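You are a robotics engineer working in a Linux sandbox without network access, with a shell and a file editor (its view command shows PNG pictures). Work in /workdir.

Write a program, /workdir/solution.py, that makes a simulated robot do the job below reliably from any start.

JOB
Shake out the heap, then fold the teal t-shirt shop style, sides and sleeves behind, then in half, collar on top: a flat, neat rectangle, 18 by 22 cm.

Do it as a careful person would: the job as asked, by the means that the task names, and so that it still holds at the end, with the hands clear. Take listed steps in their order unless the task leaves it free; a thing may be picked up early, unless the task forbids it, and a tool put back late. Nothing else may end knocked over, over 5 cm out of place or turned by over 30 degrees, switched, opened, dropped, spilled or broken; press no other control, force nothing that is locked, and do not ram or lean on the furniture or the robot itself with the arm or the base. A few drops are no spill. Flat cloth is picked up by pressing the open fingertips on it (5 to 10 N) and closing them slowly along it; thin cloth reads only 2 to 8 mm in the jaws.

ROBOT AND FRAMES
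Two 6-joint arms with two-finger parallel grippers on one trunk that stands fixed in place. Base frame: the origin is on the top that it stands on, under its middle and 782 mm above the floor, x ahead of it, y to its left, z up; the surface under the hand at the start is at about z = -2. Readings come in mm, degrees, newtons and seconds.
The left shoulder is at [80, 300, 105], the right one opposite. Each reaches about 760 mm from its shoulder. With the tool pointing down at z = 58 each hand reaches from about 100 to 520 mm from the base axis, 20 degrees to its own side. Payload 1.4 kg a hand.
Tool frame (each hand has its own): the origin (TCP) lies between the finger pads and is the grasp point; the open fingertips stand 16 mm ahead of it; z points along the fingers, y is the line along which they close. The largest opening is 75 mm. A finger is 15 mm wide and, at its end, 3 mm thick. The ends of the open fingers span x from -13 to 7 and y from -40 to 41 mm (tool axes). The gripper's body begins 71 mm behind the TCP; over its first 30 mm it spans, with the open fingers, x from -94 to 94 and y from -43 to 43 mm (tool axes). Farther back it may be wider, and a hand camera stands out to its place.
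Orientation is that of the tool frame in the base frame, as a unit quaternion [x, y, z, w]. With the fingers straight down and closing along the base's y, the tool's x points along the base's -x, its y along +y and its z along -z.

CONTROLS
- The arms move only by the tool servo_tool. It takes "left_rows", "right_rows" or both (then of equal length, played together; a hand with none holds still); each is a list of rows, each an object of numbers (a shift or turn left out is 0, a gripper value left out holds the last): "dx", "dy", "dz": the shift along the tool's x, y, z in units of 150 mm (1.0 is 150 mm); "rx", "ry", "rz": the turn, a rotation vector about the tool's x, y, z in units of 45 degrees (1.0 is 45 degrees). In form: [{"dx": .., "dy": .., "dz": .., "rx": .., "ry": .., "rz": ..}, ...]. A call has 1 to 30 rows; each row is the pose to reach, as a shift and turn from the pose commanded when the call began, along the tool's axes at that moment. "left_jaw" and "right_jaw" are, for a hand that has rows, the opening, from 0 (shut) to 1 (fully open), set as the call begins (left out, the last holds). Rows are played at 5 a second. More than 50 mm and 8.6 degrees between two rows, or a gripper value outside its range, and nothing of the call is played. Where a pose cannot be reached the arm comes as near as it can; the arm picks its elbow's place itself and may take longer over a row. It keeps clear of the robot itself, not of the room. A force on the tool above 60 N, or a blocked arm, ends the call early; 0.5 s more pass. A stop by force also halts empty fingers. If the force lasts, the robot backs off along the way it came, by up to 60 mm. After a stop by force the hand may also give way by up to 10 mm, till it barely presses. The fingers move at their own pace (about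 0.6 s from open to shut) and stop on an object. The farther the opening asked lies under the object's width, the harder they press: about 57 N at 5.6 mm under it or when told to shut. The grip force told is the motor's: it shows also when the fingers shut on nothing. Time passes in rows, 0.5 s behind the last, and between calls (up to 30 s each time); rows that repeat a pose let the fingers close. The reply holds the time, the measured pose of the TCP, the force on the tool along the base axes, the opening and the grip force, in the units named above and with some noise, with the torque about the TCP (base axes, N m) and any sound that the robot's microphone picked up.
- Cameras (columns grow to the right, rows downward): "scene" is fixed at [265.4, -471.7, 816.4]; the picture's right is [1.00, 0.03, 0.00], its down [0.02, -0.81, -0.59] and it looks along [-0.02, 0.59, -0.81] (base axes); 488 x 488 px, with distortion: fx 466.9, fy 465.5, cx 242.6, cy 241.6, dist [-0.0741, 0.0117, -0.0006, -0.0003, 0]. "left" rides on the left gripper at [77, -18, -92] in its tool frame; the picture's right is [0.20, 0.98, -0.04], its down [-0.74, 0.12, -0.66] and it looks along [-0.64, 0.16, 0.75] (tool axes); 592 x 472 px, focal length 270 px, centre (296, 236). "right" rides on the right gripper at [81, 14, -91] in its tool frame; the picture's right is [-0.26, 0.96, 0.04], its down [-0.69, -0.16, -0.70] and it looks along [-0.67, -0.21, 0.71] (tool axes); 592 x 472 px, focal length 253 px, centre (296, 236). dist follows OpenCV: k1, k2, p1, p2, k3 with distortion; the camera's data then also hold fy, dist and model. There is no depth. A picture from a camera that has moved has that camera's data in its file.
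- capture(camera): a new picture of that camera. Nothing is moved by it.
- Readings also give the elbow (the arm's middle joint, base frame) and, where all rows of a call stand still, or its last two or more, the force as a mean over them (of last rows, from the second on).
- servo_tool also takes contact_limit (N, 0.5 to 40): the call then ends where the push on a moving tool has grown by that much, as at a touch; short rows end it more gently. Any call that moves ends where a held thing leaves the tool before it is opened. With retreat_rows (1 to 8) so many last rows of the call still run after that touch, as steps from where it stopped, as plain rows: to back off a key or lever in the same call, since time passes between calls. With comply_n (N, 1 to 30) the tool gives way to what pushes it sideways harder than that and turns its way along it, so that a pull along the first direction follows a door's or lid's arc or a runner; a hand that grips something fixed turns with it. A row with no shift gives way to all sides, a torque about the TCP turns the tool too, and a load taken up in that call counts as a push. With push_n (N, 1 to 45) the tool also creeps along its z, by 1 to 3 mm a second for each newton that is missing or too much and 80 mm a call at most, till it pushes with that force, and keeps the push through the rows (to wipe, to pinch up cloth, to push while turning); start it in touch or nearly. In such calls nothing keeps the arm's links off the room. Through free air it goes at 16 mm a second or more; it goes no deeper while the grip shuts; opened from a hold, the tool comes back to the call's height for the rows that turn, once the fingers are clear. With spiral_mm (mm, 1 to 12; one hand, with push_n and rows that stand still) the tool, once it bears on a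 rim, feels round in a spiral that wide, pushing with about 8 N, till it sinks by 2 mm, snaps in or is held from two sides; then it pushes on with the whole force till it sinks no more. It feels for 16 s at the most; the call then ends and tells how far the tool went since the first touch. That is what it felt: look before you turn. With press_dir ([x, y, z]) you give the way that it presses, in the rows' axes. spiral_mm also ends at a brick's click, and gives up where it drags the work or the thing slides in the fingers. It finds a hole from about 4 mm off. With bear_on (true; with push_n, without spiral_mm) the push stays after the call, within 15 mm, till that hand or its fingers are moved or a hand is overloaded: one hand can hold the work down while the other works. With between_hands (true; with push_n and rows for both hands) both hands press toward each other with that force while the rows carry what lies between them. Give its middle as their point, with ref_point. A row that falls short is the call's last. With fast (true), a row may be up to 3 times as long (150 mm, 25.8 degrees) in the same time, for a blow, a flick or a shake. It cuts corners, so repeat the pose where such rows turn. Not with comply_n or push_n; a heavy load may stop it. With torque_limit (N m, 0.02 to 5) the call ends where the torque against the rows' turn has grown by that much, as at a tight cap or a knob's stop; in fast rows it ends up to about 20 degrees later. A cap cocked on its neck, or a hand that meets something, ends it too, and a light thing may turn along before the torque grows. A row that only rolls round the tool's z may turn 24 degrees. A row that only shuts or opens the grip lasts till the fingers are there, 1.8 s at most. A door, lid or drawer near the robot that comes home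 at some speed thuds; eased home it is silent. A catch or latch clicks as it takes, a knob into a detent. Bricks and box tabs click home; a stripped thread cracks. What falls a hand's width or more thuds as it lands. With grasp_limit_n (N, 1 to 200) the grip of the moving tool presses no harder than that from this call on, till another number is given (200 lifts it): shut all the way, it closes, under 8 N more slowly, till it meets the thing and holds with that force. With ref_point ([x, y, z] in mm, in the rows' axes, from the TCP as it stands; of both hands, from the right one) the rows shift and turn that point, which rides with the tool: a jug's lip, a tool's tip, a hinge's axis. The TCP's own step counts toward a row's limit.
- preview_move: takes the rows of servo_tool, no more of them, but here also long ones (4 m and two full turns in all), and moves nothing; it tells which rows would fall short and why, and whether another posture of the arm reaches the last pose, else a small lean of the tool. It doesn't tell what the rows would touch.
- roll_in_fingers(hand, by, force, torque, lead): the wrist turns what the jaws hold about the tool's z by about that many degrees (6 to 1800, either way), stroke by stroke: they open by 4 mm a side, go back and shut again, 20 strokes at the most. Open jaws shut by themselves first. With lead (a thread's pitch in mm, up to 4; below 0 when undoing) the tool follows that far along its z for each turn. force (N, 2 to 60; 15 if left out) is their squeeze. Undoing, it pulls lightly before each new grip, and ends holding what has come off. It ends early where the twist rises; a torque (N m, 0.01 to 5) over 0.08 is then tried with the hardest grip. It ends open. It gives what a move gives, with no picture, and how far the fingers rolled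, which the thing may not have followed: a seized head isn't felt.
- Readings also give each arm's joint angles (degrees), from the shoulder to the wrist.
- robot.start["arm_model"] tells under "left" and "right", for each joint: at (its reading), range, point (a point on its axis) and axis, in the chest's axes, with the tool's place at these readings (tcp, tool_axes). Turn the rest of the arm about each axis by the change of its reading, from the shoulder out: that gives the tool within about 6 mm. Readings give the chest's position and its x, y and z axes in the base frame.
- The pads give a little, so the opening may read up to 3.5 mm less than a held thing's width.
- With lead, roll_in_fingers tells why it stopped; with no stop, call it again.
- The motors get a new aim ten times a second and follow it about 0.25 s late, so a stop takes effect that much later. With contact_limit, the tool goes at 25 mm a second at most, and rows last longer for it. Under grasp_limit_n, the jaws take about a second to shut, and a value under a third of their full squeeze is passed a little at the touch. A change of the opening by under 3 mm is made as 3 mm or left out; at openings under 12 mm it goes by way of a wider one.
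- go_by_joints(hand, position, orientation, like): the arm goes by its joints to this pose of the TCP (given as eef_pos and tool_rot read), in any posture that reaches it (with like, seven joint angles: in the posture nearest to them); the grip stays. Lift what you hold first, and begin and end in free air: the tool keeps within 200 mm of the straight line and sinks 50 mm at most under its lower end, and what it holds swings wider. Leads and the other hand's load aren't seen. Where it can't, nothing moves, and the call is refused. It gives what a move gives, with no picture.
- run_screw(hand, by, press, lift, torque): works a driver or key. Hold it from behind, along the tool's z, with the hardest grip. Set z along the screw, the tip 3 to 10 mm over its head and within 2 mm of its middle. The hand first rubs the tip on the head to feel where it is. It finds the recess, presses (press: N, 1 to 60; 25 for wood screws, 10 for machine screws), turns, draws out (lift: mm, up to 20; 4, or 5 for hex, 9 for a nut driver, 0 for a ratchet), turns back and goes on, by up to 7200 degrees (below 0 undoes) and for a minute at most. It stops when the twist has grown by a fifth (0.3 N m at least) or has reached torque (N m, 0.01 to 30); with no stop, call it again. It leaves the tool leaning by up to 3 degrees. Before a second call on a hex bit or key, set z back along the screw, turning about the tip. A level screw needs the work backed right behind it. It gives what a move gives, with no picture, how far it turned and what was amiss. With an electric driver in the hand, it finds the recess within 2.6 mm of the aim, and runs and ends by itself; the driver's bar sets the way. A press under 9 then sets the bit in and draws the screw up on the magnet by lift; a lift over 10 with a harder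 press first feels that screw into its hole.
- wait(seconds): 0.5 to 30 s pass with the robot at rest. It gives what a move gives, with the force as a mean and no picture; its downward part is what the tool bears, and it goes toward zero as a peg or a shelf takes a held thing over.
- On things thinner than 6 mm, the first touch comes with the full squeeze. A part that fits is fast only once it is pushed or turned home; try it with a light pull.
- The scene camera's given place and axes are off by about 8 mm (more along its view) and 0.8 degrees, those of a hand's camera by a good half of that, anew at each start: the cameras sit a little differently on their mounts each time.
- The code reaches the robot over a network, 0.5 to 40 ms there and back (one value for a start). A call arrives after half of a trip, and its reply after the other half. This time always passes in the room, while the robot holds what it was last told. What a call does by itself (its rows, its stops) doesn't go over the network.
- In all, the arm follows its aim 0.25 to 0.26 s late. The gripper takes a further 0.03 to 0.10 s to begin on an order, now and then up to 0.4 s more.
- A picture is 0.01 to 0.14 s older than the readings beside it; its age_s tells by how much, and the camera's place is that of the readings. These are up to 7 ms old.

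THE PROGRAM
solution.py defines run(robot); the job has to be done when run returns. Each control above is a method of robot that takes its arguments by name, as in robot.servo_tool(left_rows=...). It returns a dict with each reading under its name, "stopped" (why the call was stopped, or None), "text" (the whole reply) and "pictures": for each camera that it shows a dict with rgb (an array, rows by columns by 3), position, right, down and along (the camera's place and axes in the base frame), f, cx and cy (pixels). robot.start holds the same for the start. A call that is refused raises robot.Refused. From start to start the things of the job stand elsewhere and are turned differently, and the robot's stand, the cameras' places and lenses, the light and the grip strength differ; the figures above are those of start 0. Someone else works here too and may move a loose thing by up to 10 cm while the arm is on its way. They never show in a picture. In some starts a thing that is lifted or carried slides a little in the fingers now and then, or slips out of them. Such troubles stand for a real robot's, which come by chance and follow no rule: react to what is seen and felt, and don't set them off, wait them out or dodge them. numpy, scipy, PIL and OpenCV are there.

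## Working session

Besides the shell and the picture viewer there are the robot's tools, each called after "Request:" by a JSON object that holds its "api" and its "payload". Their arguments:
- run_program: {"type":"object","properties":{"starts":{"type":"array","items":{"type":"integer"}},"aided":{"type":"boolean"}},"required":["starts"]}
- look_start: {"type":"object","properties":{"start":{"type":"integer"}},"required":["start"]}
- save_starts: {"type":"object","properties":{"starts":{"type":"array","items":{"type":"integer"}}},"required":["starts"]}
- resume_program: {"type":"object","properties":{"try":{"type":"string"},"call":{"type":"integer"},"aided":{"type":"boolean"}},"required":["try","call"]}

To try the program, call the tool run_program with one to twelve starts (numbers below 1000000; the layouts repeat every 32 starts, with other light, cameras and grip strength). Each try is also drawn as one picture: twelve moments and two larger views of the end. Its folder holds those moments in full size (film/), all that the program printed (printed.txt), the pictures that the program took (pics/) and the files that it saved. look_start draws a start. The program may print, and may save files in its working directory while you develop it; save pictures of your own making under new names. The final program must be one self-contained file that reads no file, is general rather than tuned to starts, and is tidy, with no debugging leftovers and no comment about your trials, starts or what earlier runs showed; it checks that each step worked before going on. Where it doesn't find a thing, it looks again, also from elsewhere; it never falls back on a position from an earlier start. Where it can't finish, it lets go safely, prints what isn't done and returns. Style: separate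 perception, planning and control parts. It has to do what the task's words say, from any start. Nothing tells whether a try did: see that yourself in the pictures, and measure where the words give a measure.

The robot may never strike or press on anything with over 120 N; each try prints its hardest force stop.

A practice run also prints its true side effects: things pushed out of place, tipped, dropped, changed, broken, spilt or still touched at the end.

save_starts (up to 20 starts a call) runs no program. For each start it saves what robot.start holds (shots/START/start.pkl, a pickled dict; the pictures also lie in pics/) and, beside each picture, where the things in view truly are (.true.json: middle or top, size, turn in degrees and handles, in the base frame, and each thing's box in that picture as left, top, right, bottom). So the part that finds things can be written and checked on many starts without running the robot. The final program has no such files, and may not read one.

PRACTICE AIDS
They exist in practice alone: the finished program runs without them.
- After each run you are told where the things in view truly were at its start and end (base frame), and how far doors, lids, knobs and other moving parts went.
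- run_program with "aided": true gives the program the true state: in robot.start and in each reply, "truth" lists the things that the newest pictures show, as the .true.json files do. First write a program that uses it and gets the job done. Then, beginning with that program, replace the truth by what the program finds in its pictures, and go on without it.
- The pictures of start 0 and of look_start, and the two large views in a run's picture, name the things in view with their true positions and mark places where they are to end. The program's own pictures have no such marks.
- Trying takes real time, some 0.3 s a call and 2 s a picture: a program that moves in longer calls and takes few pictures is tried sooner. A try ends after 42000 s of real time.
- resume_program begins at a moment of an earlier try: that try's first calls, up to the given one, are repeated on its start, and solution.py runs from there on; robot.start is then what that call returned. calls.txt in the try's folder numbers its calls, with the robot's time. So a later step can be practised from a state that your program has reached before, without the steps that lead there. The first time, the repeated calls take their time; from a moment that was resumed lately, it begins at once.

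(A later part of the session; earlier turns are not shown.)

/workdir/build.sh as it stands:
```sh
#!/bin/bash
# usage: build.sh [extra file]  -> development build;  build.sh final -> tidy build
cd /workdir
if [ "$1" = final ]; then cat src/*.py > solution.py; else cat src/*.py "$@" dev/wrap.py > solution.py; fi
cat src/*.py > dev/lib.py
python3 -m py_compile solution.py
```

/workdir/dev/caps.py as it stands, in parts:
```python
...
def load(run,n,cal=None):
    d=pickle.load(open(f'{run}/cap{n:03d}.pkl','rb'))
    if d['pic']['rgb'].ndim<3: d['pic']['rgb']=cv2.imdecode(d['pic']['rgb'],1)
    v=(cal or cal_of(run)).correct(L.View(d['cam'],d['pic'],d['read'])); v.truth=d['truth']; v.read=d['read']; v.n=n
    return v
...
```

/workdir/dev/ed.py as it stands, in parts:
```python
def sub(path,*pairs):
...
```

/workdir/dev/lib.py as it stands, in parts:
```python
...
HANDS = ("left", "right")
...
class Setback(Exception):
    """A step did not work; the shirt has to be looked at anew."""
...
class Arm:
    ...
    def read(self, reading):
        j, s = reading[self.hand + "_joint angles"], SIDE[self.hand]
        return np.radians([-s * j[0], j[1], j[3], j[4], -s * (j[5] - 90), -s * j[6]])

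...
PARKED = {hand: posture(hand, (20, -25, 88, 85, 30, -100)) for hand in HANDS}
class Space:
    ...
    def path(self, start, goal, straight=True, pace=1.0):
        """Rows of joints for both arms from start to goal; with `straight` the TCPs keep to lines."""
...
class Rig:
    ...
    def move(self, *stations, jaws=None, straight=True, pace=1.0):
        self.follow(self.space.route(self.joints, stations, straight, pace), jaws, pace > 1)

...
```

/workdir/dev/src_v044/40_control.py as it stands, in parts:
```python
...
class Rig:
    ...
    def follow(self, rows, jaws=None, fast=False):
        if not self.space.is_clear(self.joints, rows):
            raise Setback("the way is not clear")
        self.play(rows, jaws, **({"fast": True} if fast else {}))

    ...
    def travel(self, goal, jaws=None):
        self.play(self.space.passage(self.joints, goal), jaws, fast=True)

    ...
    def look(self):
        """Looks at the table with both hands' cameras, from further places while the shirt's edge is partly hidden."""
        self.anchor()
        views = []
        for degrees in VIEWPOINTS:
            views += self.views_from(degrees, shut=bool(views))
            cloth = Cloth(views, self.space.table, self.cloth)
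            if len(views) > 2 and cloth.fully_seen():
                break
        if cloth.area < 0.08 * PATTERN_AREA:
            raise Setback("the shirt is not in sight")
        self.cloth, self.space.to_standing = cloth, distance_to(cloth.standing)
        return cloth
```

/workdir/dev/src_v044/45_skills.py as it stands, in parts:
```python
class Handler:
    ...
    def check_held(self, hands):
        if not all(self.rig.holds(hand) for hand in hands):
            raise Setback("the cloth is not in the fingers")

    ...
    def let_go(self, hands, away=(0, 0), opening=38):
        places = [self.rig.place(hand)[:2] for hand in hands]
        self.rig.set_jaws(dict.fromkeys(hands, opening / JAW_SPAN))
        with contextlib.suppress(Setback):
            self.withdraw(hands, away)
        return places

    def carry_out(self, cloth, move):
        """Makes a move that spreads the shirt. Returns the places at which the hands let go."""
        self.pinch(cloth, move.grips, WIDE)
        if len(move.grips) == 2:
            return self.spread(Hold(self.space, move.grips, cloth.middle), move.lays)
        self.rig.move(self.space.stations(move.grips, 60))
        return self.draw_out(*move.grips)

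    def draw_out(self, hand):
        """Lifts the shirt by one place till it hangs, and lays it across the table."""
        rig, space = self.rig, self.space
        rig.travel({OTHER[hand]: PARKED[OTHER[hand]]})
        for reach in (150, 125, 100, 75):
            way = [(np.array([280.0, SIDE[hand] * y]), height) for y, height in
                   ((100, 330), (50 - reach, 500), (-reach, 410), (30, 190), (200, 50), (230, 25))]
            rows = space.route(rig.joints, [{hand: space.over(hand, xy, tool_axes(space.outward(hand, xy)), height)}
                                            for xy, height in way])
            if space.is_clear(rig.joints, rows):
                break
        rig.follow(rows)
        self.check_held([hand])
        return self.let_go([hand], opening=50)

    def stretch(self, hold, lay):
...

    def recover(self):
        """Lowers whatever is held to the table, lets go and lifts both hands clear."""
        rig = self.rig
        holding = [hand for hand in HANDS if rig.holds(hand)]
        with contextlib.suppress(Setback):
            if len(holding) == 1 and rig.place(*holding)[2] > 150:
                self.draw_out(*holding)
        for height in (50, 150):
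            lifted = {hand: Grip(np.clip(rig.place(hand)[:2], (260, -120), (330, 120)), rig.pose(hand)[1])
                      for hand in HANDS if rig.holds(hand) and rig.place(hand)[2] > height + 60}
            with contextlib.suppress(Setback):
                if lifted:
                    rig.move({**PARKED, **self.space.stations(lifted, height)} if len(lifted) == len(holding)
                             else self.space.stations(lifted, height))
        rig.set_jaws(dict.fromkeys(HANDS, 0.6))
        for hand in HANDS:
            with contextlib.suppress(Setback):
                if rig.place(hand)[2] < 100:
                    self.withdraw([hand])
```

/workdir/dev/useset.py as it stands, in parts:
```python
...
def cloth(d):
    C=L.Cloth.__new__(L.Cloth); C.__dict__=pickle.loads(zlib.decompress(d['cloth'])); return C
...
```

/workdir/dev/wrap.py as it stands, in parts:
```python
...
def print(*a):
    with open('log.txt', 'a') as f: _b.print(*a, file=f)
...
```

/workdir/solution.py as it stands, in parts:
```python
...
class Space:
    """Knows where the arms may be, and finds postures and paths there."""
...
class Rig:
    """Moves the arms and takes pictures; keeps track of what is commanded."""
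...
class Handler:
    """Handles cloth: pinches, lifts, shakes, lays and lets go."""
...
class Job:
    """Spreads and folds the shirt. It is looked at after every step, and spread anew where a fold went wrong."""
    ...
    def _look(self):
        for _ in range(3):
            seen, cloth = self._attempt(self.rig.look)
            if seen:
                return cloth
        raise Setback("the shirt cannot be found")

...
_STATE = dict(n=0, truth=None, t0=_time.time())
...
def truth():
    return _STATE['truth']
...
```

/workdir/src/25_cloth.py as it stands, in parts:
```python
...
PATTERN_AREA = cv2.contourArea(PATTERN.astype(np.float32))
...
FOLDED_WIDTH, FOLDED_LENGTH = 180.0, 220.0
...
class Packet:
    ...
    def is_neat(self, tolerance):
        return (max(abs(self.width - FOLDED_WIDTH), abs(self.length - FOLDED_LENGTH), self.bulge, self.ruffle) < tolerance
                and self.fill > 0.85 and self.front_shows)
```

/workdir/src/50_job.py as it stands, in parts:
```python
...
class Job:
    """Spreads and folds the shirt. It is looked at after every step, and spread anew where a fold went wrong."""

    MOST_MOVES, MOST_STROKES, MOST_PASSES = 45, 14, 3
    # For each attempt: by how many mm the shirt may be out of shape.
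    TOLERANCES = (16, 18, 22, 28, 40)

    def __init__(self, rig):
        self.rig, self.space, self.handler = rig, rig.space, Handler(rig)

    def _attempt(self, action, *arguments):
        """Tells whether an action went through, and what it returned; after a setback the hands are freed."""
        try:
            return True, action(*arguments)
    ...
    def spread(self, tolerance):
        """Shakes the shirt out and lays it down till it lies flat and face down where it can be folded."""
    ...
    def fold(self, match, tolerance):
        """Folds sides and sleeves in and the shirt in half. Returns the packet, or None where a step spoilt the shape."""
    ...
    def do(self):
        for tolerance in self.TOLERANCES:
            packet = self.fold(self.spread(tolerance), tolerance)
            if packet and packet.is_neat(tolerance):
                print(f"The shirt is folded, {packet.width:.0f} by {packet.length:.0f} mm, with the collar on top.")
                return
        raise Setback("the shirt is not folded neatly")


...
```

```bash
cd /workdir && cp -r src dev/src_v045 && cat > dev/t.py <<'EOF'
import ed
ed.sub('src/45_skills.py',
'''                   ((100, 330), (50 - reach, 500), (-reach, 410), (30, 190), (200, 50), (230, 25))]''',
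'''                   ((100, 330), (50 - reach, 500), (-reach, 410), (30, 190), (200, 50), (228, 22), (230, 2))]''',
'''        rig.follow(rows)
        self.check_held([hand])
        return self.let_go([hand], opening=50)
''',
'''        rig.follow(rows)
        return self.let_go([hand], opening=50)
''',
'''        for height in (50, 150):
''',
'''        for height in (2, 50, 150):
''',
'''    def recover(self):
''',
'''    def shed(self):
        """Wipes off on the table any cloth that clings to a finger."""
        for hand in HANDS:
            self.rig.travel(PARKED)
            self.draw_out(hand)

    def recover(self):
''')
ed.sub('src/40_control.py',
'''        if cloth.area < 0.08 * PATTERN_AREA:
''',
'''        if any(map(self.holds, HANDS)):
            raise Setback("the shirt clings to the fingers")
        if cloth.area < 0.08 * PATTERN_AREA:
''')
ed.sub('src/50_job.py',
'''    TOLERANCES = (16, 18, 22, 28, 40)''', '''    TOLERANCES = (16, 17, 19, 22, 28, 40)''',
'''            packet = self.fold(self.spread(tolerance), tolerance)
            if packet and packet.is_neat(tolerance):
''',
'''            done, packet = self._attempt(lambda: self.fold(self.spread(tolerance), tolerance))
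            if not done:
                self._attempt(self.handler.shed)
            elif packet and packet.is_neat(tolerance):
''')
ed.sub('src/25_cloth.py',
'''        return (max(abs(self.width - FOLDED_WIDTH), abs(self.length - FOLDED_LENGTH), self.bulge, self.ruffle) < tolerance
                and self.fill > 0.85 and self.front_shows)
''',
'''        flaw = max(abs(self.width - FOLDED_WIDTH), abs(self.length - FOLDED_LENGTH), self.bulge, self.ruffle / 2)
        return flaw < tolerance and self.fill > 0.85 and self.front_shows
''')
EOF
cd dev && cat ed.py && cd .. && python3 -c "
import sys; sys.path.insert(0,'dev'); exec(open('dev/t.py').read())" && ./build.sh dev/logjob.py && grep -h "w[0-9]" runs/04[0-5]_*/log.txt | grep -o " w[0-9.]*" | awk '{v=substr($1,2)+0; if (v<3 && $1 ~ /\./) print v}' | sort -n | uniq -c; sed -n 1,60p runs/045_start273/log.txt | cut -c1-200
```

```text
def sub(path,*pairs):
    path='/workdir/'+path; s=open(path).read()
    for a,b in zip(pairs[::2],pairs[1::2]):
        if isinstance(a,tuple):
            i=s.index(a[0]); j=s.index(a[1],i+1) if a[1] else len(s); s=s[:i]+b+s[j:]
        else:
            assert s.count(a)==1,(s.count(a),a); s=s.replace(a,b)
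    open(path,'w').write(s)
   5067 0
      1 0.7
      4 0.9
      3 1.2
      7 1.3
      5 1.4
     15 1.5
     38 1.6
     19 1.7
     74 1.8
    166 1.9
    158 2
    180 2.1
    396 2.2
    211 2.3
    437 2.4
    322 2.5
    333 2.6
    677 2.7
    289 2.8
    659 2.9
  #1 t0.8 w1 l[400 297 119] F[-0 -1 0] w75.1 r[399 -297 131] F[0 0 1] w75.1 | [288 362 9][217 342 -7][157 276 -7][305 383 -7][244 206 4] 0.20 91
  #2 t1.5 w1 l[400 297 119] F[0 0 -0] w75.1 r[399 -297 131] F[1 0 0] w75.1 | [288 362 9][217 342 -7][157 276 -7][305 383 -7][244 206 4] 0.20 91
  #3 t2.6 w2 l[222 233 188] F[1 1 1] w0.0 r[229 -236 191] F[0 0 2] w0.0 | [288 362 9][217 342 -7][157 276 -7][305 383 -7][244 206 4] 0.20 91
  #6 t4.3 w5 l[366 207 280] F[-2 1 -2] w0.0 r[368 -207 280] F[-2 1 -3] w0.0 | [288 362 9][217 342 -7][157 276 -7][305 383 -7][244 206 4] 0.20 91
  #9 t5.3 w7 l[421 139 327] F[-3 -0 -3] w0.0 r[421 -139 325] F[-3 -1 -2] w0.0 | [288 362 9][217 342 -7][157 276 -7][305 383 -7][244 206 4] 0.20 91
  #12 t6.2 w9 l[275 122 360] F[0 2 2] w0.0 r[276 -125 358] F[0 -0 1] w0.0 | [288 362 9][217 342 -7][157 276 -7][305 383 -7][244 206 4] 0.20 91
calibrated True table -8.9 [-0.1  0.  -0.   2.6 -0.7  0. ] [-0.1 -0.   0.   1.4 -0.9  0.2]
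  #16 t8.8 w14 l[275 122 360] F[1 1 2] w0.0 r[275 -125 358] F[0 1 -0] w0.0 | [288 362 9][217 342 -7][157 276 -7][305 383 -7][244 206 4] 0.20 91
  #19 t9.9 w16 l[433 216 333] F[-1 -1 -2] w0.0 r[430 -214 337] F[-1 0 -3] w0.0 | [288 362 9][217 342 -7][157 276 -7][305 383 -7][244 206 4] 0.20 91
  #22 t11.2 w18 l[333 299 335] F[0 0 2] w0.0 r[335 -298 334] F[0 -0 -0] w0.0 | [288 362 9][217 342 -7][157 276 -7][305 383 -7][244 206 4] 0.20 91
LOOK 24 a0.18 c0.18 f287 n(410,251,141) 
PLAN heap l(255,198 f-65 l10)
  #25 t14.0 w22 l[254 196 121] F[0 -1 0] w44.0 r[298 -259 346] F[1 -0 1] w0.0 | [288 362 9][217 342 -7][157 276 -7][305 383 -7][244 206 4] 0.20 91
  #27 t15.8 w43 l[252 193 11] F[0 -0 24] w44.0 r[299 -259 346] F[0 1 0] w0.0 | [288 362 9][217 342 -7][157 276 -7][305 383 -7][243 207 -6] 0.20 92
  #28 t17.3 w75 l[239 190 11] F[-3 -2 24] w3.7 r[299 -259 346] F[-1 -0 -1] w0.0 | [287 358 11][216 344 -7][149 285 -7][312 375 -7][233 207 -6] 0.19 91
  #29 t18.2 w94 l[248 193 21] F[-2 1 -1] w3.3 r[299 -259 346] F[1 -0 -2] w0.0 | [287 359 11][216 344 -7][149 285 -7][312 375 -7][242 212 1] 0.19 92
  #30 t19.1 w114 l[251 194 68] F[-0 0 -1] w3.3 r[299 -259 346] F[0 0 -1] w0.0 | [287 359 10][216 344 -7][151 284 -7][312 375 -7][245 212 48] 0.18 100
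  #31 t19.9 w128 l[251 194 68] F[0 -0 -1] w3.3 r[299 -259 346] F[1 1 -1] w0.0 | [287 359 10][216 344 -7][151 284 -7][312 375 -7][245 212 48] 0.18 100
  #32 t26.4 w228 l[273 90 143] F[2 -2 1] w3.3 r[299 -259 346] F[-0 0 0] w0.0 | [294 -45 -4][270 -97 -6][244 -10 38][305 11 16][265 109 124] 0.22 142
  #33 t27.8 w250 l[277 226 31] F[2 -1 0] w3.3 r[299 -259 346] F[0 1 -1] w0.0 | [286 -35 -4][254 -99 0][260 61 23][329 53 16][262 235 16] 0.28 66
  #34 t28.9 w270 l[277 225 31] F[-1 1 -0] w49.6 r[299 -259 346] F[1 0 -1] w0.0 | [286 -35 -4][252 -99 -2][256 56 20][331 52 15][259 223 13] 0.29 62
  #35 t30.2 w295 l[277 227 106] F[-0 -1 0] w49.6 r[299 -259 346] F[0 1 0] w0.0 | [286 -35 -4][252 -99 -2][256 56 20][330 52 15][271 216 51] 0.29 89
  #36 t32.3 w333 l[273 126 356] F[1 1 2] w49.6 r[271 -126 358] F[-0 0 -2] w0.0 | [243 109 -4][321 25 2][347 96 171][214 114 84][291 136 309] 0.14 357
  #39 t33.9 w358 l[429 216 326] F[-1 -1 -1] w1.9 r[433 -218 330] F[-2 -1 -3] w0.0 | [259 123 -5][385 65 -5][474 163 124][342 231 50][436 231 267] 0.21 321
  #42 t35.1 w377 l[332 294 329] F[0 0 2] w1.9 r[339 -299 334] F[0 1 1] w0.0 | [251 89 -4][396 134 -3][378 278 115][250 349 49][341 315 263] 0.23 316
  #45 t36.5 w400 l[300 116 333] F[-0 0 0] w1.9 r[305 -114 330] F[1 -0 2] w0.0 | [249 75 -5][384 140 2][330 108 128][189 98 60][296 134 270] 0.15 326
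LOOK 47 a0.19 c0.35 f246 n(332,549,-169) 
The job is not done: the shirt lies out of reach
SETBACK the shirt lies out of reach do/spread
  #48 t38.9 w428 l[300 115 333] F[-1 0 0] w1.9 r[298 -260 348] F[1 0 2] w0.0 | [250 70 -5][383 141 1][338 107 128][206 134 57][302 134 271] 0.15 326
  #49 t45.5 w508 l[268 -111 378] F[1 -3 2] w1.5 r[298 -260 347] F[-0 0 2] w0.0 | [302 -30 -1][247 -174 -6][244 -148 150][342 -42 71][297 -122 289] 0.14 359
  #50 t48.9 w558 l[275 227 33] F[3 -1 0] w1.5 r[298 -260 347] F[2 0 1] w0.0 | [304 12 -4][227 -119 11][250 60 43][334 47 -7][275 221 16] 0.33 54
  #51 t50.0 w576 l[274 227 32] F[0 -0 0] w50.3 r[298 -260 347] F[0 -0 1] w0.0 | [304 12 -4][227 -120 10][242 55 24][334 47 -7][268 203 14] 0.33 50
  #52 t51.4 w599 l[274 226 108] F[1 -0 0] w50.3 r[298 -260 347] F[-0 0 2] w0.0 | [304 12 -4][227 -120 10][241 51 23][334 47 -7][281 195 59] 0.32 93
  #53 t52.5 w618 l[274 225 108] F[1 -1 -1] w45.1 r[297 -259 347] F[0 -1 -1] w45.1 | [304 12 -4][228 -120 10][241 51 23][334 47 -7][281 196 59] 0.32 93
  #54 t54.9 w654 l[299 258 345] F[0 -2 -2] w45.1 r[297 -259 347] F[1 -0 1] w45.1 | [222 192 -6][392 125 3][377 236 163][257 283 82][320 269 292] 0.21 348
```

```bash
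cd /workdir && cat > dev/t.py <<'EOF'
import ed
ed.sub('src/45_skills.py',
'''        return self.draw_out(*move.grips)
''',
'''        self.draw_out(*move.grips)
        self.check_held(move.grips)
        return self.let_go(move.grips, opening=50)
''',
'''        rig.follow(rows)
        return self.let_go([hand], opening=50)
''',
'''        rig.follow(rows)
''',
'''            self.draw_out(hand)

''',
'''            self.draw_out(hand)
            self.let_go([hand], opening=50)

''')
EOF
cd dev && python3 t.py && cd .. && ./build.sh dev/logjob.py && cat dev/napkin.py | head -30; python3 - <<'EOF'
import pickle
L=pickle.load(open('/workdir/dev/layouts.pkl','rb'))
print(type(L), len(L))
for k in (list(L.items()) if isinstance(L,dict) else enumerate(L)):
    print(str(k)[:220])
EOF
```

```text
# napkin.py run...: the napkin's near edge and left edge over the looks
from replay import *
for pat in sys.argv[1:]:
  for run in sorted(glob.glob('/workdir/runs/'+pat)):
    o=run.split('start')[1]+':'; prev=None; plan=''
    for l in open(run+'/log.txt'):
        if l.startswith('PLAN'): plan=l.split()[1]
        if l.startswith('LOOK'):
            n=int(l.split()[1]); C,S,_=look_at(run,n); m=L.largest_part(C.others&~C.standing)
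            band=m&(np.abs(L.MAP_Y+240)<25)
            if not band.any(): continue
            x=np.percentile(L.MAP_X[band],1)
            if prev is not None and abs(x-prev)>3: o+=' #%d %s %+.0f'%(n,plan,x-prev)
            prev=x
    print(o,flush=True)
<class 'dict'> 32
(0, {'teal t-shirt': {'name': 'teal t-shirt', 'centre': [277.0, 259.0, 21.0], 'corners': [[155.0, 229.0, 9.0], [328.0, 139.0, 7.0], [367.0, 290.0, 3.0], [238.0, 342.0, 11.0]], 'top_z': 72.0, 'own_corners': [[252.0, 240.0
(1, {'teal t-shirt': {'name': 'teal t-shirt', 'centre': [324.0, 247.0, 24.0], 'corners': [[241.0, 302.0, 14.0], [280.0, 170.0, 8.0], [421.0, 171.0, 5.0], [394.0, 363.0, 1.0]], 'top_z': 98.0, 'own_corners': [[328.0, 249.0
(2, {'teal t-shirt': {'name': 'teal t-shirt', 'centre': [396.0, 361.0, 18.0], 'corners': [[258.0, 370.0, -5.0], [458.0, 253.0, -1.0], [516.0, 431.0, 2.0], [347.0, 447.0, 10.0]], 'top_z': 76.0, 'own_corners': [[415.0, 347
(3, {'teal t-shirt': {'name': 'teal t-shirt', 'centre': [401.0, 243.0, 26.0], 'corners': [[326.0, 325.0, 4.0], [353.0, 165.0, 20.0], [511.0, 189.0, 4.0], [429.0, 348.0, 8.0]], 'top_z': 95.0, 'own_corners': [[421.0, 250.0
(4, {'teal t-shirt': {'name': 'teal t-shirt', 'centre': [359.0, 353.0, 28.0], 'corners': [[247.0, 293.0, 1.0], [415.0, 277.0, 7.0], [456.0, 391.0, 16.0], [279.0, 442.0, 3.0]], 'top_z': 102.0, 'own_corners': [[377.0, 428.
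(5, {'teal t-shirt': {'name': 'teal t-shirt', 'centre': [330.0, 296.0, 19.0], 'corners': [[239.0, 371.0, 3.0], [336.0, 166.0, -2.0], [421.0, 218.0, 7.0], [360.0, 439.0, 0.0]], 'top_z': 69.0, 'own_corners': [[413.0, 350.0
(6, {'teal t-shirt': {'name': 'teal t-shirt', 'centre': [214.0, 314.0, 20.0], 'corners': [[108.0, 306.0, 3.0], [154.0, 196.0, -3.0], [334.0, 351.0, 4.0], [236.0, 433.0, 0.0]], 'top_z': 91.0, 'own_corners': [[226.0, 295.0
(7, {'teal t-shirt': {'name': 'teal t-shirt', 'centre': [313.0, 367.0, 21.0], 'corners': [[177.0, 359.0, 2.0], [405.0, 266.0, 3.0], [424.0, 384.0, 8.0], [269.0, 466.0, 14.0]], 'top_z': 75.0, 'own_corners': [[386.0, 407.0
(8, {'teal t-shirt': {'name': 'teal t-shirt', 'centre': [385.0, 277.0, 22.0], 'corners': [[295.0, 369.0, 0.0], [312.0, 189.0, 8.0], [409.0, 152.0, 10.0], [473.0, 351.0, 24.0]], 'top_z': 64.0, 'own_corners': [[495.0, 326.
(9, {'teal t-shirt': {'name': 'teal t-shirt', 'centre': [332.0, 241.0, 27.0], 'corners': [[254.0, 191.0, 6.0], [380.0, 128.0, 19.0], [361.0, 360.0, -1.0], [307.0, 375.0, 1.0]], 'top_z': 92.0, 'own_corners': [[389.0, 195.
(10, {'teal t-shirt': {'name': 'teal t-shirt', 'centre': [325.0, 268.0, 28.0], 'corners': [[224.0, 332.0, 1.0], [286.0, 165.0, 12.0], [398.0, 213.0, 28.0], [400.0, 334.0, 24.0]], 'top_z': 98.0, 'own_corners': [[389.0, 31
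(11, {'teal t-shirt': {'name': 'teal t-shirt', 'centre': [344.0, 350.0, 25.0], 'corners': [[217.0, 312.0, -3.0], [425.0, 281.0, 5.0], [453.0, 401.0, 3.0], [236.0, 374.0, -2.0]], 'top_z': 81.0, 'own_corners': [[373.0, 395
(12, {'teal t-shirt': {'name': 'teal t-shirt', 'centre': [309.0, 220.0, 25.0], 'corners': [[209.0, 194.0, 1.0], [239.0, 108.0, 2.0], [415.0, 226.0, 5.0], [334.0, 337.0, 1.0]], 'top_z': 86.0, 'own_corners': [[345.0, 162.0
(13, {'teal t-shirt': {'name': 'teal t-shirt', 'centre': [444.0, 301.0, 18.0], 'corners': [[318.0, 318.0, 4.0], [392.0, 205.0, 17.0], [547.0, 285.0, -7.0], [477.0, 419.0, -2.0]], 'top_z': 89.0, 'own_corners': [[459.0, 31
(14, {'teal t-shirt': {'name': 'teal t-shirt', 'centre': [335.0, 335.0, 28.0], 'corners': [[254.0, 267.0, 18.0], [344.0, 201.0, 7.0], [404.0, 415.0, 1.0], [304.0, 447.0, 7.0]], 'top_z': 85.0, 'own_corners': [[372.0, 317.
(15, {'teal t-shirt': {'name': 'teal t-shirt', 'centre': [376.0, 271.0, 25.0], 'corners': [[250.0, 294.0, 1.0], [378.0, 173.0, 8.0], [474.0, 208.0, 4.0], [373.0, 383.0, 3.0]], 'top_z': 72.0, 'own_corners': [[432.0, 261.0
(16, {'teal t-shirt': {'name': 'teal t-shirt', 'centre': [391.0, 320.0, 18.0], 'corners': [[290.0, 246.0, -5.0], [474.0, 248.0, -5.0], [468.0, 401.0, 5.0], [318.0, 401.0, -3.0]], 'top_z': 76.0, 'own_corners': [[447.0, 36
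(17, {'teal t-shirt': {'name': 'teal t-shirt', 'centre': [259.0, 299.0, 20.0], 'corners': [[142.0, 274.0, -3.0], [243.0, 178.0, -6.0], [345.0, 329.0, -6.0], [268.0, 409.0, 1.0]], 'top_z': 91.0, 'own_corners': [[288.0, 36
(18, {'teal t-shirt': {'name': 'teal t-shirt', 'centre': [296.0, 287.0, 23.0], 'corners': [[216.0, 387.0, 5.0], [266.0, 205.0, 17.0], [390.0, 208.0, 2.0], [326.0, 380.0, 5.0]], 'top_z': 82.0, 'own_corners': [[268.0, 271.
(19, {'teal t-shirt': {'name': 'teal t-shirt', 'centre': [424.0, 221.0, 21.0], 'corners': [[374.0, 114.0, 11.0], [500.0, 115.0, -5.0], [509.0, 315.0, 1.0], [326.0, 299.0, -2.0]], 'top_z': 90.0, 'own_corners': [[445.0, 17
(20, {'teal t-shirt': {'name': 'teal t-shirt', 'centre': [268.0, 221.0, 24.0], 'corners': [[131.0, 208.0, 10.0], [324.0, 117.0, 15.0], [369.0, 293.0, 8.0], [249.0, 326.0, 29.0]], 'top_z': 76.0, 'own_corners': [[260.0, 21
(21, {'teal t-shirt': {'name': 'teal t-shirt', 'centre': [293.0, 287.0, 22.0], 'corners': [[179.0, 355.0, 6.0], [244.0, 161.0, 1.0], [391.0, 243.0, 6.0], [331.0, 380.0, 5.0]], 'top_z': 89.0, 'own_corners': [[303.0, 283.0
(22, {'teal t-shirt': {'name': 'teal t-shirt', 'centre': [315.0, 276.0, 18.0], 'corners': [[210.0, 307.0, -5.0], [261.0, 177.0, -6.0], [404.0, 250.0, 32.0], [355.0, 396.0, -2.0]], 'top_z': 72.0, 'own_corners': [[227.0, 2
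(23, {'teal t-shirt': {'name': 'teal t-shirt', 'centre': [415.0, 295.0, 30.0], 'corners': [[333.0, 240.0, 1.0], [489.0, 218.0, -4.0], [486.0, 351.0, 4.0], [363.0, 350.0, 26.0]], 'top_z': 119.0, 'own_corners': [[459.0, 29
(24, {'teal t-shirt': {'name': 'teal t-shirt', 'centre': [314.0, 300.0, 27.0], 'corners': [[215.0, 257.0, 9.0], [355.0, 199.0, 12.0], [396.0, 350.0, 15.0], [309.0, 412.0, 6.0]], 'top_z': 106.0, 'own_corners': [[298.0, 32
(25, {'teal t-shirt': {'name': 'teal t-shirt', 'centre': [279.0, 362.0, 25.0], 'corners': [[163.0, 311.0, 0.0], [272.0, 233.0, 1.0], [399.0, 372.0, 0.0], [337.0, 468.0, 10.0]], 'top_z': 101.0, 'own_corners': [[296.0, 411
(26, {'teal t-shirt': {'name': 'teal t-shirt', 'centre': [376.0, 244.0, 32.0], 'corners': [[283.0, 251.0, 8.0], [339.0, 123.0, 2.0], [423.0, 154.0, 18.0], [403.0, 337.0, 20.0]], 'top_z': 91.0, 'own_corners': [[283.0, 251
(27, {'teal t-shirt': {'name': 'teal t-shirt', 'centre': [326.0, 278.0, 19.0], 'corners': [[241.0, 331.0, 22.0], [276.0, 173.0, -5.0], [429.0, 264.0, 2.0], [342.0, 411.0, -3.0]], 'top_z': 88.0, 'own_corners': [[344.0, 27
(28, {'teal t-shirt': {'name': 'teal t-shirt', 'centre': [373.0, 352.0, 21.0], 'corners': [[297.0, 266.0, -6.0], [424.0, 247.0, -2.0], [459.0, 376.0, 18.0], [336.0, 441.0, -1.0]], 'top_z': 78.0, 'own_corners': [[334.0, 3
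(29, {'teal t-shirt': {'name': 'teal t-shirt', 'centre': [232.0, 264.0, 23.0], 'corners': [[131.0, 282.0, 4.0], [216.0, 143.0, -4.0], [337.0, 319.0, 9.0], [290.0, 379.0, -4.0]], 'top_z': 114.0, 'own_corners': [[188.0, 25
(30, {'teal t-shirt': {'name': 'teal t-shirt', 'centre': [342.0, 221.0, 18.0], 'corners': [[201.0, 188.0, -2.0], [321.0, 120.0, 15.0], [442.0, 254.0, -1.0], [296.0, 318.0, -3.0]], 'top_z': 69.0, 'own_corners': [[326.0, 2
(31, {'teal t-shirt': {'name': 'teal t-shirt', 'centre': [285.0, 204.0, 31.0], 'corners': [[169.0, 157.0, 0.0], [354.0, 117.0, 1.0], [334.0, 266.0, 39.0], [242.0, 303.0, -1.0]], 'top_z': 119.0, 'own_corners': [[257.0, 15
```

```bash
cd /workdir && python3 - <<'EOF'
import pickle, numpy as np
L=pickle.load(open('/workdir/dev/layouts.pkl','rb'))
print(list(L[0].keys()))
for name in L[0]:
    if 'shirt' in name: continue
    pts=np.array([ (L[k][name].get('centre') or L[k][name].get('middle') or L[k][name].get('top') or [np.nan]*3) for k in L if name in L[k]])
    print(name, pts.min(0), pts.max(0))
    if 'corners' in L[0][name]:
        c=np.array([L[k][name]['corners'] for k in L if name in L[k]]).reshape(-1,3); print('  corners', c.min(0), c.max(0))
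EOF
sed -n 1,60p src/45_skills.py | sed -n 55,60p; sed -n 58,85p src/45_skills.py
```

```text
['teal t-shirt', 'green napkin', 'bean bowl', 'wind-up lantern', 'lemon half']
green napkin [ 474. -303.   -9.] [ 673. -104.    0.]
  corners [ 334. -453.   -9.] [810.  35.   0.]
bean bowl [644.  -3.  16.] [805. 269.  25.]
wind-up lantern [ 712. -477.   66.] [ 841. -194.   75.]
lemon half [ 693. -255.    7.] [791. -49.  16.]
                                   for hand in hands} for share, rise in ((0.2, 12), (1, HOVER))))
        raise Setback("the hands cannot be lifted")

    def let_go(self, hands, away=(0, 0), opening=38):
        places = [self.rig.place(hand)[:2] for hand in hands]
        self.rig.set_jaws(dict.fromkeys(hands, opening / JAW_SPAN))
    def let_go(self, hands, away=(0, 0), opening=38):
        places = [self.rig.place(hand)[:2] for hand in hands]
        self.rig.set_jaws(dict.fromkeys(hands, opening / JAW_SPAN))
        with contextlib.suppress(Setback):
            self.withdraw(hands, away)
        return places

    def carry_out(self, cloth, move):
        """Makes a move that spreads the shirt. Returns the places at which the hands let go."""
        self.pinch(cloth, move.grips, WIDE)
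        if len(move.grips) == 2:
            return self.spread(Hold(self.space, move.grips, cloth.middle), move.lays)
        self.rig.move(self.space.stations(move.grips, 60))
        self.draw_out(*move.grips)
        self.check_held(move.grips)
        return self.let_go(move.grips, opening=50)

    def draw_out(self, hand):
        """Lifts the shirt by one place till it hangs, and lays it across the table."""
        rig, space = self.rig, self.space
        rig.travel({OTHER[hand]: PARKED[OTHER[hand]]})
        for reach in (150, 125, 100, 75):
            way = [(np.array([280.0, SIDE[hand] * y]), height) for y, height in
                   ((100, 330), (50 - reach, 500), (-reach, 410), (30, 190), (200, 50), (228, 22), (230, 2))]
            rows = space.route(rig.joints, [{hand: space.over(hand, xy, tool_axes(space.outward(hand, xy)), height)}
                                            for xy, height in way])
            if space.is_clear(rig.joints, rows):
                break
```

```bash
cd /workdir && head -3 dev/snag.py > dev/snag2.py && cat >> dev/snag2.py <<'EOF'
def run(robot):
    rig = Rig(robot); rig.calibration.values = _CAL; np.save('cal.npy', _CAL); S = rig.space = Space(rig.calibration); H = Handler(rig)
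    rig.jaws = {'left': 50 / 75, 'right': 0.0}
    J = Job(rig); c = J._look(); print('LOOK', _STATE['n'], c.area / PATTERN_AREA, truth()['top_z'])
    J.handler.shed(); c = J._look(); print('LOOK', _STATE['n'], c.area / PATTERN_AREA, truth()['top_z'])
EOF
./build.sh dev/logjob.py dev/snag2.py && tail -n 60 solution.py | head -12 | cut -c1-150
```

```text
Sorry: IndentationError: expected an indented block after function definition on line 1937 (solution.py, line 1938)
```

Request:
{"api": "resume_program", "payload": {"try": "045_start273", "call": 36, "aided": true}}

```text
start 273: the program crashed; ended at 32 s after 0 calls; force stops 0; side effects: child tee is still touched; picture: runs/049_start273/film.png
truly, at the start (base frame, mm): teal t-shirt middle [259.0, 299.0, 20.0], its own corners (two of the hem, then the upper outer ends) [[288.0, 362.0, 9.0], [217.0, 342.0, -7.0], [157.0, 276.0, -7.0], [305.0, 383.0, -7.0]], the middle of its top edge [244.0, 206.0, 4.0], 20% lying open; green napkin middle [474.0, -249.0, -7.0], its own corners [[603.0, -390.0, -7.0], [617.0, -130.0, -7.0], [354.0, -113.0, -7.0], [340.0, -372.0, -7.0]], 100% lying open; bean bowl middle [644.0, 130.0, 18.0], turned 130.0 degrees; lantern switch middle [788.0, -356.0, 24.0], turned to 0.0 degrees (shut 0.0, open 60.0); wind-up lantern middle [781.0, -426.0, 67.0], turned 174.0 degrees; near right chair middle [500.0, 264.0, -261.0], turned -2.0 degrees
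truly, at the end (base frame, mm): teal t-shirt middle [277.0, 82.0, 158.0], its own corners (two of the hem, then the upper outer ends) [[243.0, 109.0, -4.0], [321.0, 25.0, 2.0], [347.0, 96.0, 171.0], [214.0, 114.0, 84.0]], the middle of its top edge [291.0, 136.0, 309.0], 14% lying open; green napkin middle [474.0, -249.0, -7.0], its own corners [[603.0, -390.0, -7.0], [617.0, -130.0, -7.0], [354.0, -113.0, -7.0], [340.0, -372.0, -7.0]], 100% lying open
truly, parts that move: lantern switch turns from 0 (shut) to 60 (open) degrees: 0 at the start, 0 to 0 on the way, 0 at the end
Traceback (most recent call last):
  File "solution.py", line 1938
    def run(robot):
    ^^^
IndentationError: expected an indented block after function definition on line 1937
```

```bash
cd /workdir && sed -i '3d' dev/snag2.py && cut -c1-100 dev/snag2.py && ./build.sh dev/logjob.py dev/snag2.py && echo built
```

```text
_CAL = np.array([-4.85288, -0.000913, 0.000809, -0.000471, 0.045316, -0.012686, 0.000433, -0.00253, 
def run(robot):
    rig = Rig(robot); rig.calibration.values = _CAL; np.save('cal.npy', _CAL); S = rig.space = Space
    rig.jaws = {'left': 50 / 75, 'right': 0.0}
    J = Job(rig); c = J._look(); print('LOOK', _STATE['n'], c.area / PATTERN_AREA, truth()['top_z'])
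    J.handler.shed(); c = J._look(); print('LOOK', _STATE['n'], c.area / PATTERN_AREA, truth()['top_
built
```

Request:
{"api": "resume_program", "payload": {"try": "045_start273", "call": 36, "aided": true}}

```text
start 273: the program ran to its end; ended at 92 s after 47 calls; force stops 0; side effects: none; picture: runs/050_start273/film.png
truly, at the start (base frame, mm): teal t-shirt middle [259.0, 299.0, 20.0], its own corners (two of the hem, then the upper outer ends) [[288.0, 362.0, 9.0], [217.0, 342.0, -7.0], [157.0, 276.0, -7.0], [305.0, 383.0, -7.0]], the middle of its top edge [244.0, 206.0, 4.0], 20% lying open; green napkin middle [474.0, -249.0, -7.0], its own corners [[603.0, -390.0, -7.0], [617.0, -130.0, -7.0], [354.0, -113.0, -7.0], [340.0, -372.0, -7.0]], 100% lying open; bean bowl middle [644.0, 130.0, 18.0], turned 130.0 degrees; lantern switch middle [788.0, -356.0, 24.0], turned to 0.0 degrees (shut 0.0, open 60.0); wind-up lantern middle [781.0, -426.0, 67.0], turned 174.0 degrees; near right chair middle [500.0, 264.0, -261.0], turned -2.0 degrees
truly, at the end (base frame, mm): teal t-shirt middle [263.0, 37.0, 13.0], its own corners (two of the hem, then the upper outer ends) [[317.0, -44.0, 1.0], [231.0, -113.0, 2.0], [226.0, 51.0, 24.0], [301.0, 3.0, -7.0]], the middle of its top edge [312.0, 191.0, 7.0], 34% lying open; bean bowl middle [644.0, 130.0, 18.0], turned 130.0 degrees; green napkin middle [474.0, -249.0, -7.0], its own corners [[603.0, -390.0, -7.0], [617.0, -130.0, -7.0], [354.0, -113.0, -7.0], [340.0, -372.0, -7.0]], 100% lying open; near right chair middle [500.0, 264.0, -261.0], turned -2.0 degrees
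truly, parts that move: lantern switch turns from 0 (shut) to 60 (open) degrees: 0 at the start, 0 to 0 on the way, 0 at the end; coffee mill crank turns from 0 (shut) to 360 (open) degrees: 0 at the start, 0 to 0 on the way, 0 at the end; lantern crank turns from 0 (shut) to 360 (open) degrees: 0 at the start, 0 to 0 on the way, 0 at the end
self, *a, **k))
                                                                       ~^^^^^^^^^^^^^^^^^^^^
  File "solution.py", line 1927, in _
    c = old(self)
  File "solution.py", line 1824, in _look
    raise Setback("the shirt cannot be found")
<run_path>.Setback: the shirt cannot be found
```

```bash
cd /workdir && cut -c1-190 runs/050_start273/log.txt | sed 's/\[[-0-9 ]*\]\[[-0-9 ]*\]\[[-0-9 ]*\]\[[-0-9 ]*\]//' | head -60
```

```text
  #1 t33.1 w18 l[273 127 355] F[2 0 1] w49.6 r[271 -126 358] F[-0 -0 -2] w0.0 | [292 138 310] 0.13 356
  #2 t33.8 w22 l[273 127 355] F[2 0 1] w49.6 r[272 -126 358] F[-1 -0 -2] w0.0 | [292 137 310] 0.13 356
  #3 t34.5 w25 l[272 126 354] F[-1 -0 -1] w49.6 r[272 -126 357] F[-0 -1 0] w0.0 | [292 137 309] 0.13 355
  #6 t36.1 w40 l[428 211 328] F[-2 -0 -0] w1.9 r[435 -216 332] F[-2 0 -2] w0.0 | [438 227 268] 0.21 324
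  #9 t37.2 w51 l[332 296 333] F[0 -0 2] w1.9 r[336 -299 332] F[2 0 1] w0.0 | [348 314 263] 0.24 321
  #12 t38.7 w62 l[300 113 333] F[0 0 0] w1.9 r[307 -112 327] F[2 -1 3] w0.0 | [301 128 265] 0.16 327
Setback: the shirt clings to the fingers
SETBACK the shirt clings to the fingers look
  #15 t39.9 w71 l[300 113 333] F[-1 -0 1] w1.9 r[304 -259 348] F[1 -1 -0] w0.0 | [307 128 267] 0.15 327
  #16 t46.5 w112 l[267 -111 381] F[1 -3 3] w1.5 r[304 -260 348] F[0 -1 1] w0.0 | [292 -139 295] 0.14 362
  #17 t50.0 w137 l[276 228 13] F[1 -0 4] w1.5 r[304 -260 348] F[0 0 1] w0.0 | [291 205 6] 0.33 57
  #18 t51.8 w149 l[277 229 14] F[-0 0 2] w45.1 r[304 -260 347] F[1 0 0] w44.8 | [284 190 8] 0.33 55
  #19 t53.1 w160 l[276 229 84] F[1 -1 1] w45.1 r[304 -260 347] F[0 1 -0] w44.8 | [296 198 25] 0.33 71
  #20 t55.2 w175 l[274 127 354] F[-1 -1 -3] w45.1 r[271 -126 357] F[-1 0 -2] w44.8 | [302 136 285] 0.16 358
  #23 t56.8 w186 l[437 213 325] F[-3 -0 0] w1.9 r[430 -213 331] F[0 -0 -0] w0.0 | [455 216 240] 0.26 321
  #26 t58.2 w195 l[334 300 331] F[1 1 -1] w1.9 r[340 -294 332] F[-1 1 -2] w0.0 | [359 312 242] 0.26 319
  #29 t59.6 w204 l[306 116 328] F[2 -0 0] w1.9 r[309 -105 334] F[1 1 2] w0.0 | [307 129 242] 0.18 321
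Setback: the shirt clings to the fingers
SETBACK the shirt clings to the fingers look
  #32 t60.9 w213 l[306 115 329] F[-0 1 -0] w1.9 r[301 -258 346] F[-1 0 1] w0.0 | [315 125 243] 0.19 322
  #33 t67.5 w250 l[269 -111 378] F[2 -3 2] w1.9 r[301 -259 346] F[0 0 1] w0.0 | [305 -150 290] 0.14 358
  #34 t71.0 w275 l[279 228 12] F[0 1 4] w1.5 r[301 -259 346] F[0 -0 0] w0.0 | [309 201 4] 0.37 55
  #35 t72.1 w283 l[278 229 12] F[1 0 3] w45.1 r[300 -258 346] F[0 -1 2] w45.1 | [298 190 4] 0.37 54
  #36 t73.5 w293 l[275 228 82] F[0 -0 -1] w45.1 r[300 -258 346] F[1 -2 1] w45.1 | [307 202 8] 0.37 69
  #37 t75.6 w308 l[275 126 356] F[-0 0 -2] w45.1 r[274 -126 355] F[-1 1 -3] w45.1 | [312 137 281] 0.16 359
  #40 t76.7 w317 l[430 209 330] F[-2 -0 0] w1.9 r[430 -216 329] F[-2 0 -2] w0.0 | [465 208 246] 0.25 325
Setback: the shirt clings to the fingers
SETBACK the shirt clings to the fingers look
  #43 t77.8 w325 l[430 209 330] F[-1 0 0] w1.9 r[298 -252 344] F[-0 1 2] w0.0 | [451 218 244] 0.23 325
  #44 t84.6 w366 l[262 -142 422] F[0 3 -4] w1.5 r[298 -253 344] F[-0 -0 1] w0.0 | [299 -184 335] 0.14 405
  #45 t88.5 w397 l[280 227 10] F[1 -1 15] w1.5 r[298 -253 344] F[-1 -0 -0] w0.0 | [315 192 6] 0.33 67
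  #46 t90.5 w413 l[280 226 12] F[1 -0 1] w44.8 r[299 -252 344] F[-1 0 1] w45.1 | [302 188 12] 0.33 67
  #47 t91.8 w422 l[274 228 82] F[2 -1 1] w44.8 r[299 -252 344] F[0 -1 0] w45.1 | [312 191 7] 0.34 67
Traceback (most recent call last):
  File "solution.py", line 1983, in run
    try: _run(_Logged(robot))
         ~~~~^^^^^^^^^^^^^^^^
  File "solution.py", line 1940, in run
    J = Job(rig); c = J._look(); print('LOOK', _STATE['n'], c.area / PATTERN_AREA, truth()['top_z'])
                      ~~~~~~~^^
  File "solution.py", line 1903, in <lambda>
    old = getattr(cls, name); setattr(cls, name, lambda self, *a, **k: f(old, self, *a, **k))
                                                                       ~^^^^^^^^^^^^^^^^^^^^
  File "solution.py", line 1927, in _
    c = old(self)
  File "solution.py", line 1824, in _look
    raise Setback("the shirt cannot be found")
<run_path>.Setback: the shirt cannot be found
```

View /workdir/runs/050_start273/film.png

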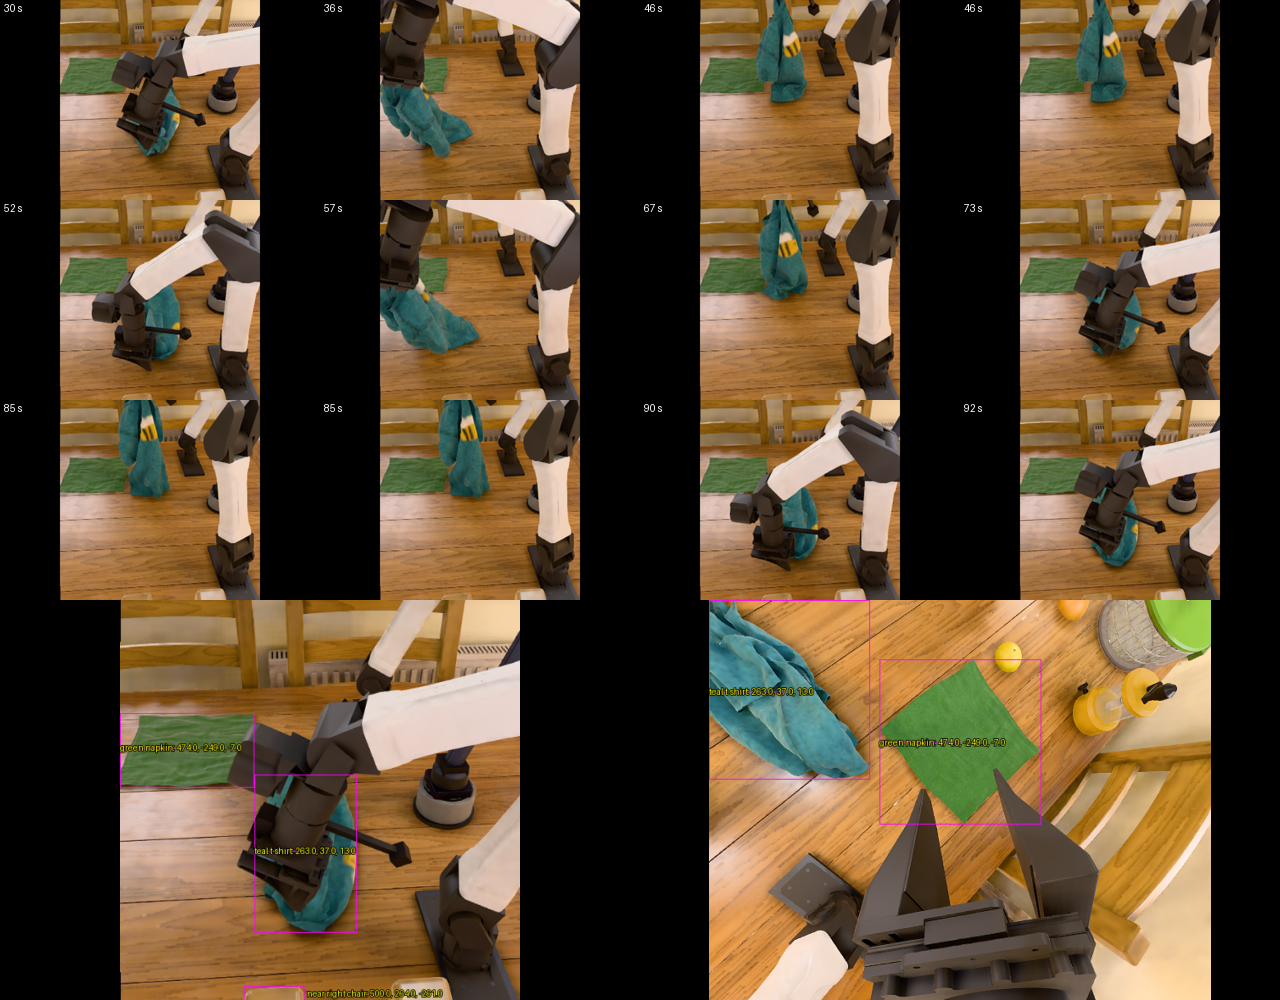

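```bash
cd /workdir && ls runs/050_start273/pics | head -30; python3 - <<'EOF'
import cv2, pickle, numpy as np
ims=[]
for n in (4,21,38):
    d=pickle.load(open('/workdir/runs/050_start273/cap%03d.pkl'%n,'rb')); im=cv2.imdecode(d['pic']['rgb'],1)[...,::-1]; 
    d=pickle.load(open('/workdir/runs/050_start273/cap%03d.pkl'%(n+1),'rb')); im2=cv2.imdecode(d['pic']['rgb'],1)[...,::-1]; ims.append(np.vstack([im,im2]))
cv2.imwrite('/workdir/view/m.jpg', cv2.resize(np.hstack(ims),None,fx=0.8,fy=0.8))
EOF
for r in 047 048; do echo $r; cut -c1-190 runs/${r}_start273/log.txt | sed 's/\[[-0-9 ]*\]\[[-0-9 ]*\]\[[-0-9 ]*\]\[[-0-9 ]*\]//' | sed 's/ r\[.*|/ |/' | tail -12; done
```

```text
046_left.json
046_left.png
047_right.json
047_right.png
050_left.json
050_left.png
051_right.json
051_right.png
053_left.json
053_left.png
054_right.json
054_right.png
056_left.json
056_left.png
057_right.json
057_right.png
066_left.json
066_left.png
067_right.json
067_right.png
070_left.json
070_left.png
071_right.json
071_right.png
073_left.json
073_left.png
074_right.json
074_right.png
076_left.json
076_left.png
047
  #1 t33.1 w16 l[273 127 355] F[2 0 1] w49.6 | [292 138 310] 0.13 356
  #2 t33.8 w19 l[273 127 355] F[2 0 1] w49.6 | [292 137 310] 0.13 356
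  #3 t34.7 w23 l[273 126 355] F[0 2 0] w49.6 | [292 137 310] 0.13 356
  #4 t41.3 w61 l[276 125 108] F[2 -2 1] w49.6 | [269 110 66] 0.18 94
  #5 t42.2 w69 l[274 194 47] F[1 -2 1] w49.6 | [275 165 13] 0.22 67
  #6 t43.5 w81 l[275 195 11] F[-1 0 11] w49.6 | [283 159 -2] 0.22 67
  #7 t45.0 w90 l[280 198 212] F[-2 1 -1] w49.6 | [282 163 5] 0.22 67
  #8 t46.0 w91 l[279 197 213] F[-1 1 -1] w49.6 | [282 163 5] 0.22 67
RESULT touch True
048
  #1 t55.6 w187 l[299 259 345] F[1 0 -1] w45.1 | [319 268 289] 0.20 348
  #2 t56.3 w191 l[299 259 345] F[0 -0 -2] w45.1 | [318 268 289] 0.20 348
  #3 t57.0 w196 l[299 259 345] F[0 0 -2] w45.1 | [317 268 289] 0.20 348
  #4 t63.6 w242 l[274 56 170] F[2 -3 1] w50.3 | [259 51 115] 0.17 155
  #5 t64.9 w253 l[277 197 51] F[2 -1 0] w50.3 | [255 131 21] 0.23 75
  #6 t66.2 w261 l[275 198 11] F[-0 -0 0] w50.3 | [256 132 21] 0.23 75
  #7 t67.8 w269 l[278 195 212] F[-2 1 -2] w50.3 | [255 131 21] 0.23 75
  #8 t68.8 w270 l[278 195 213] F[-0 1 -2] w50.3 | [255 131 21] 0.23 75
RESULT touch True
```

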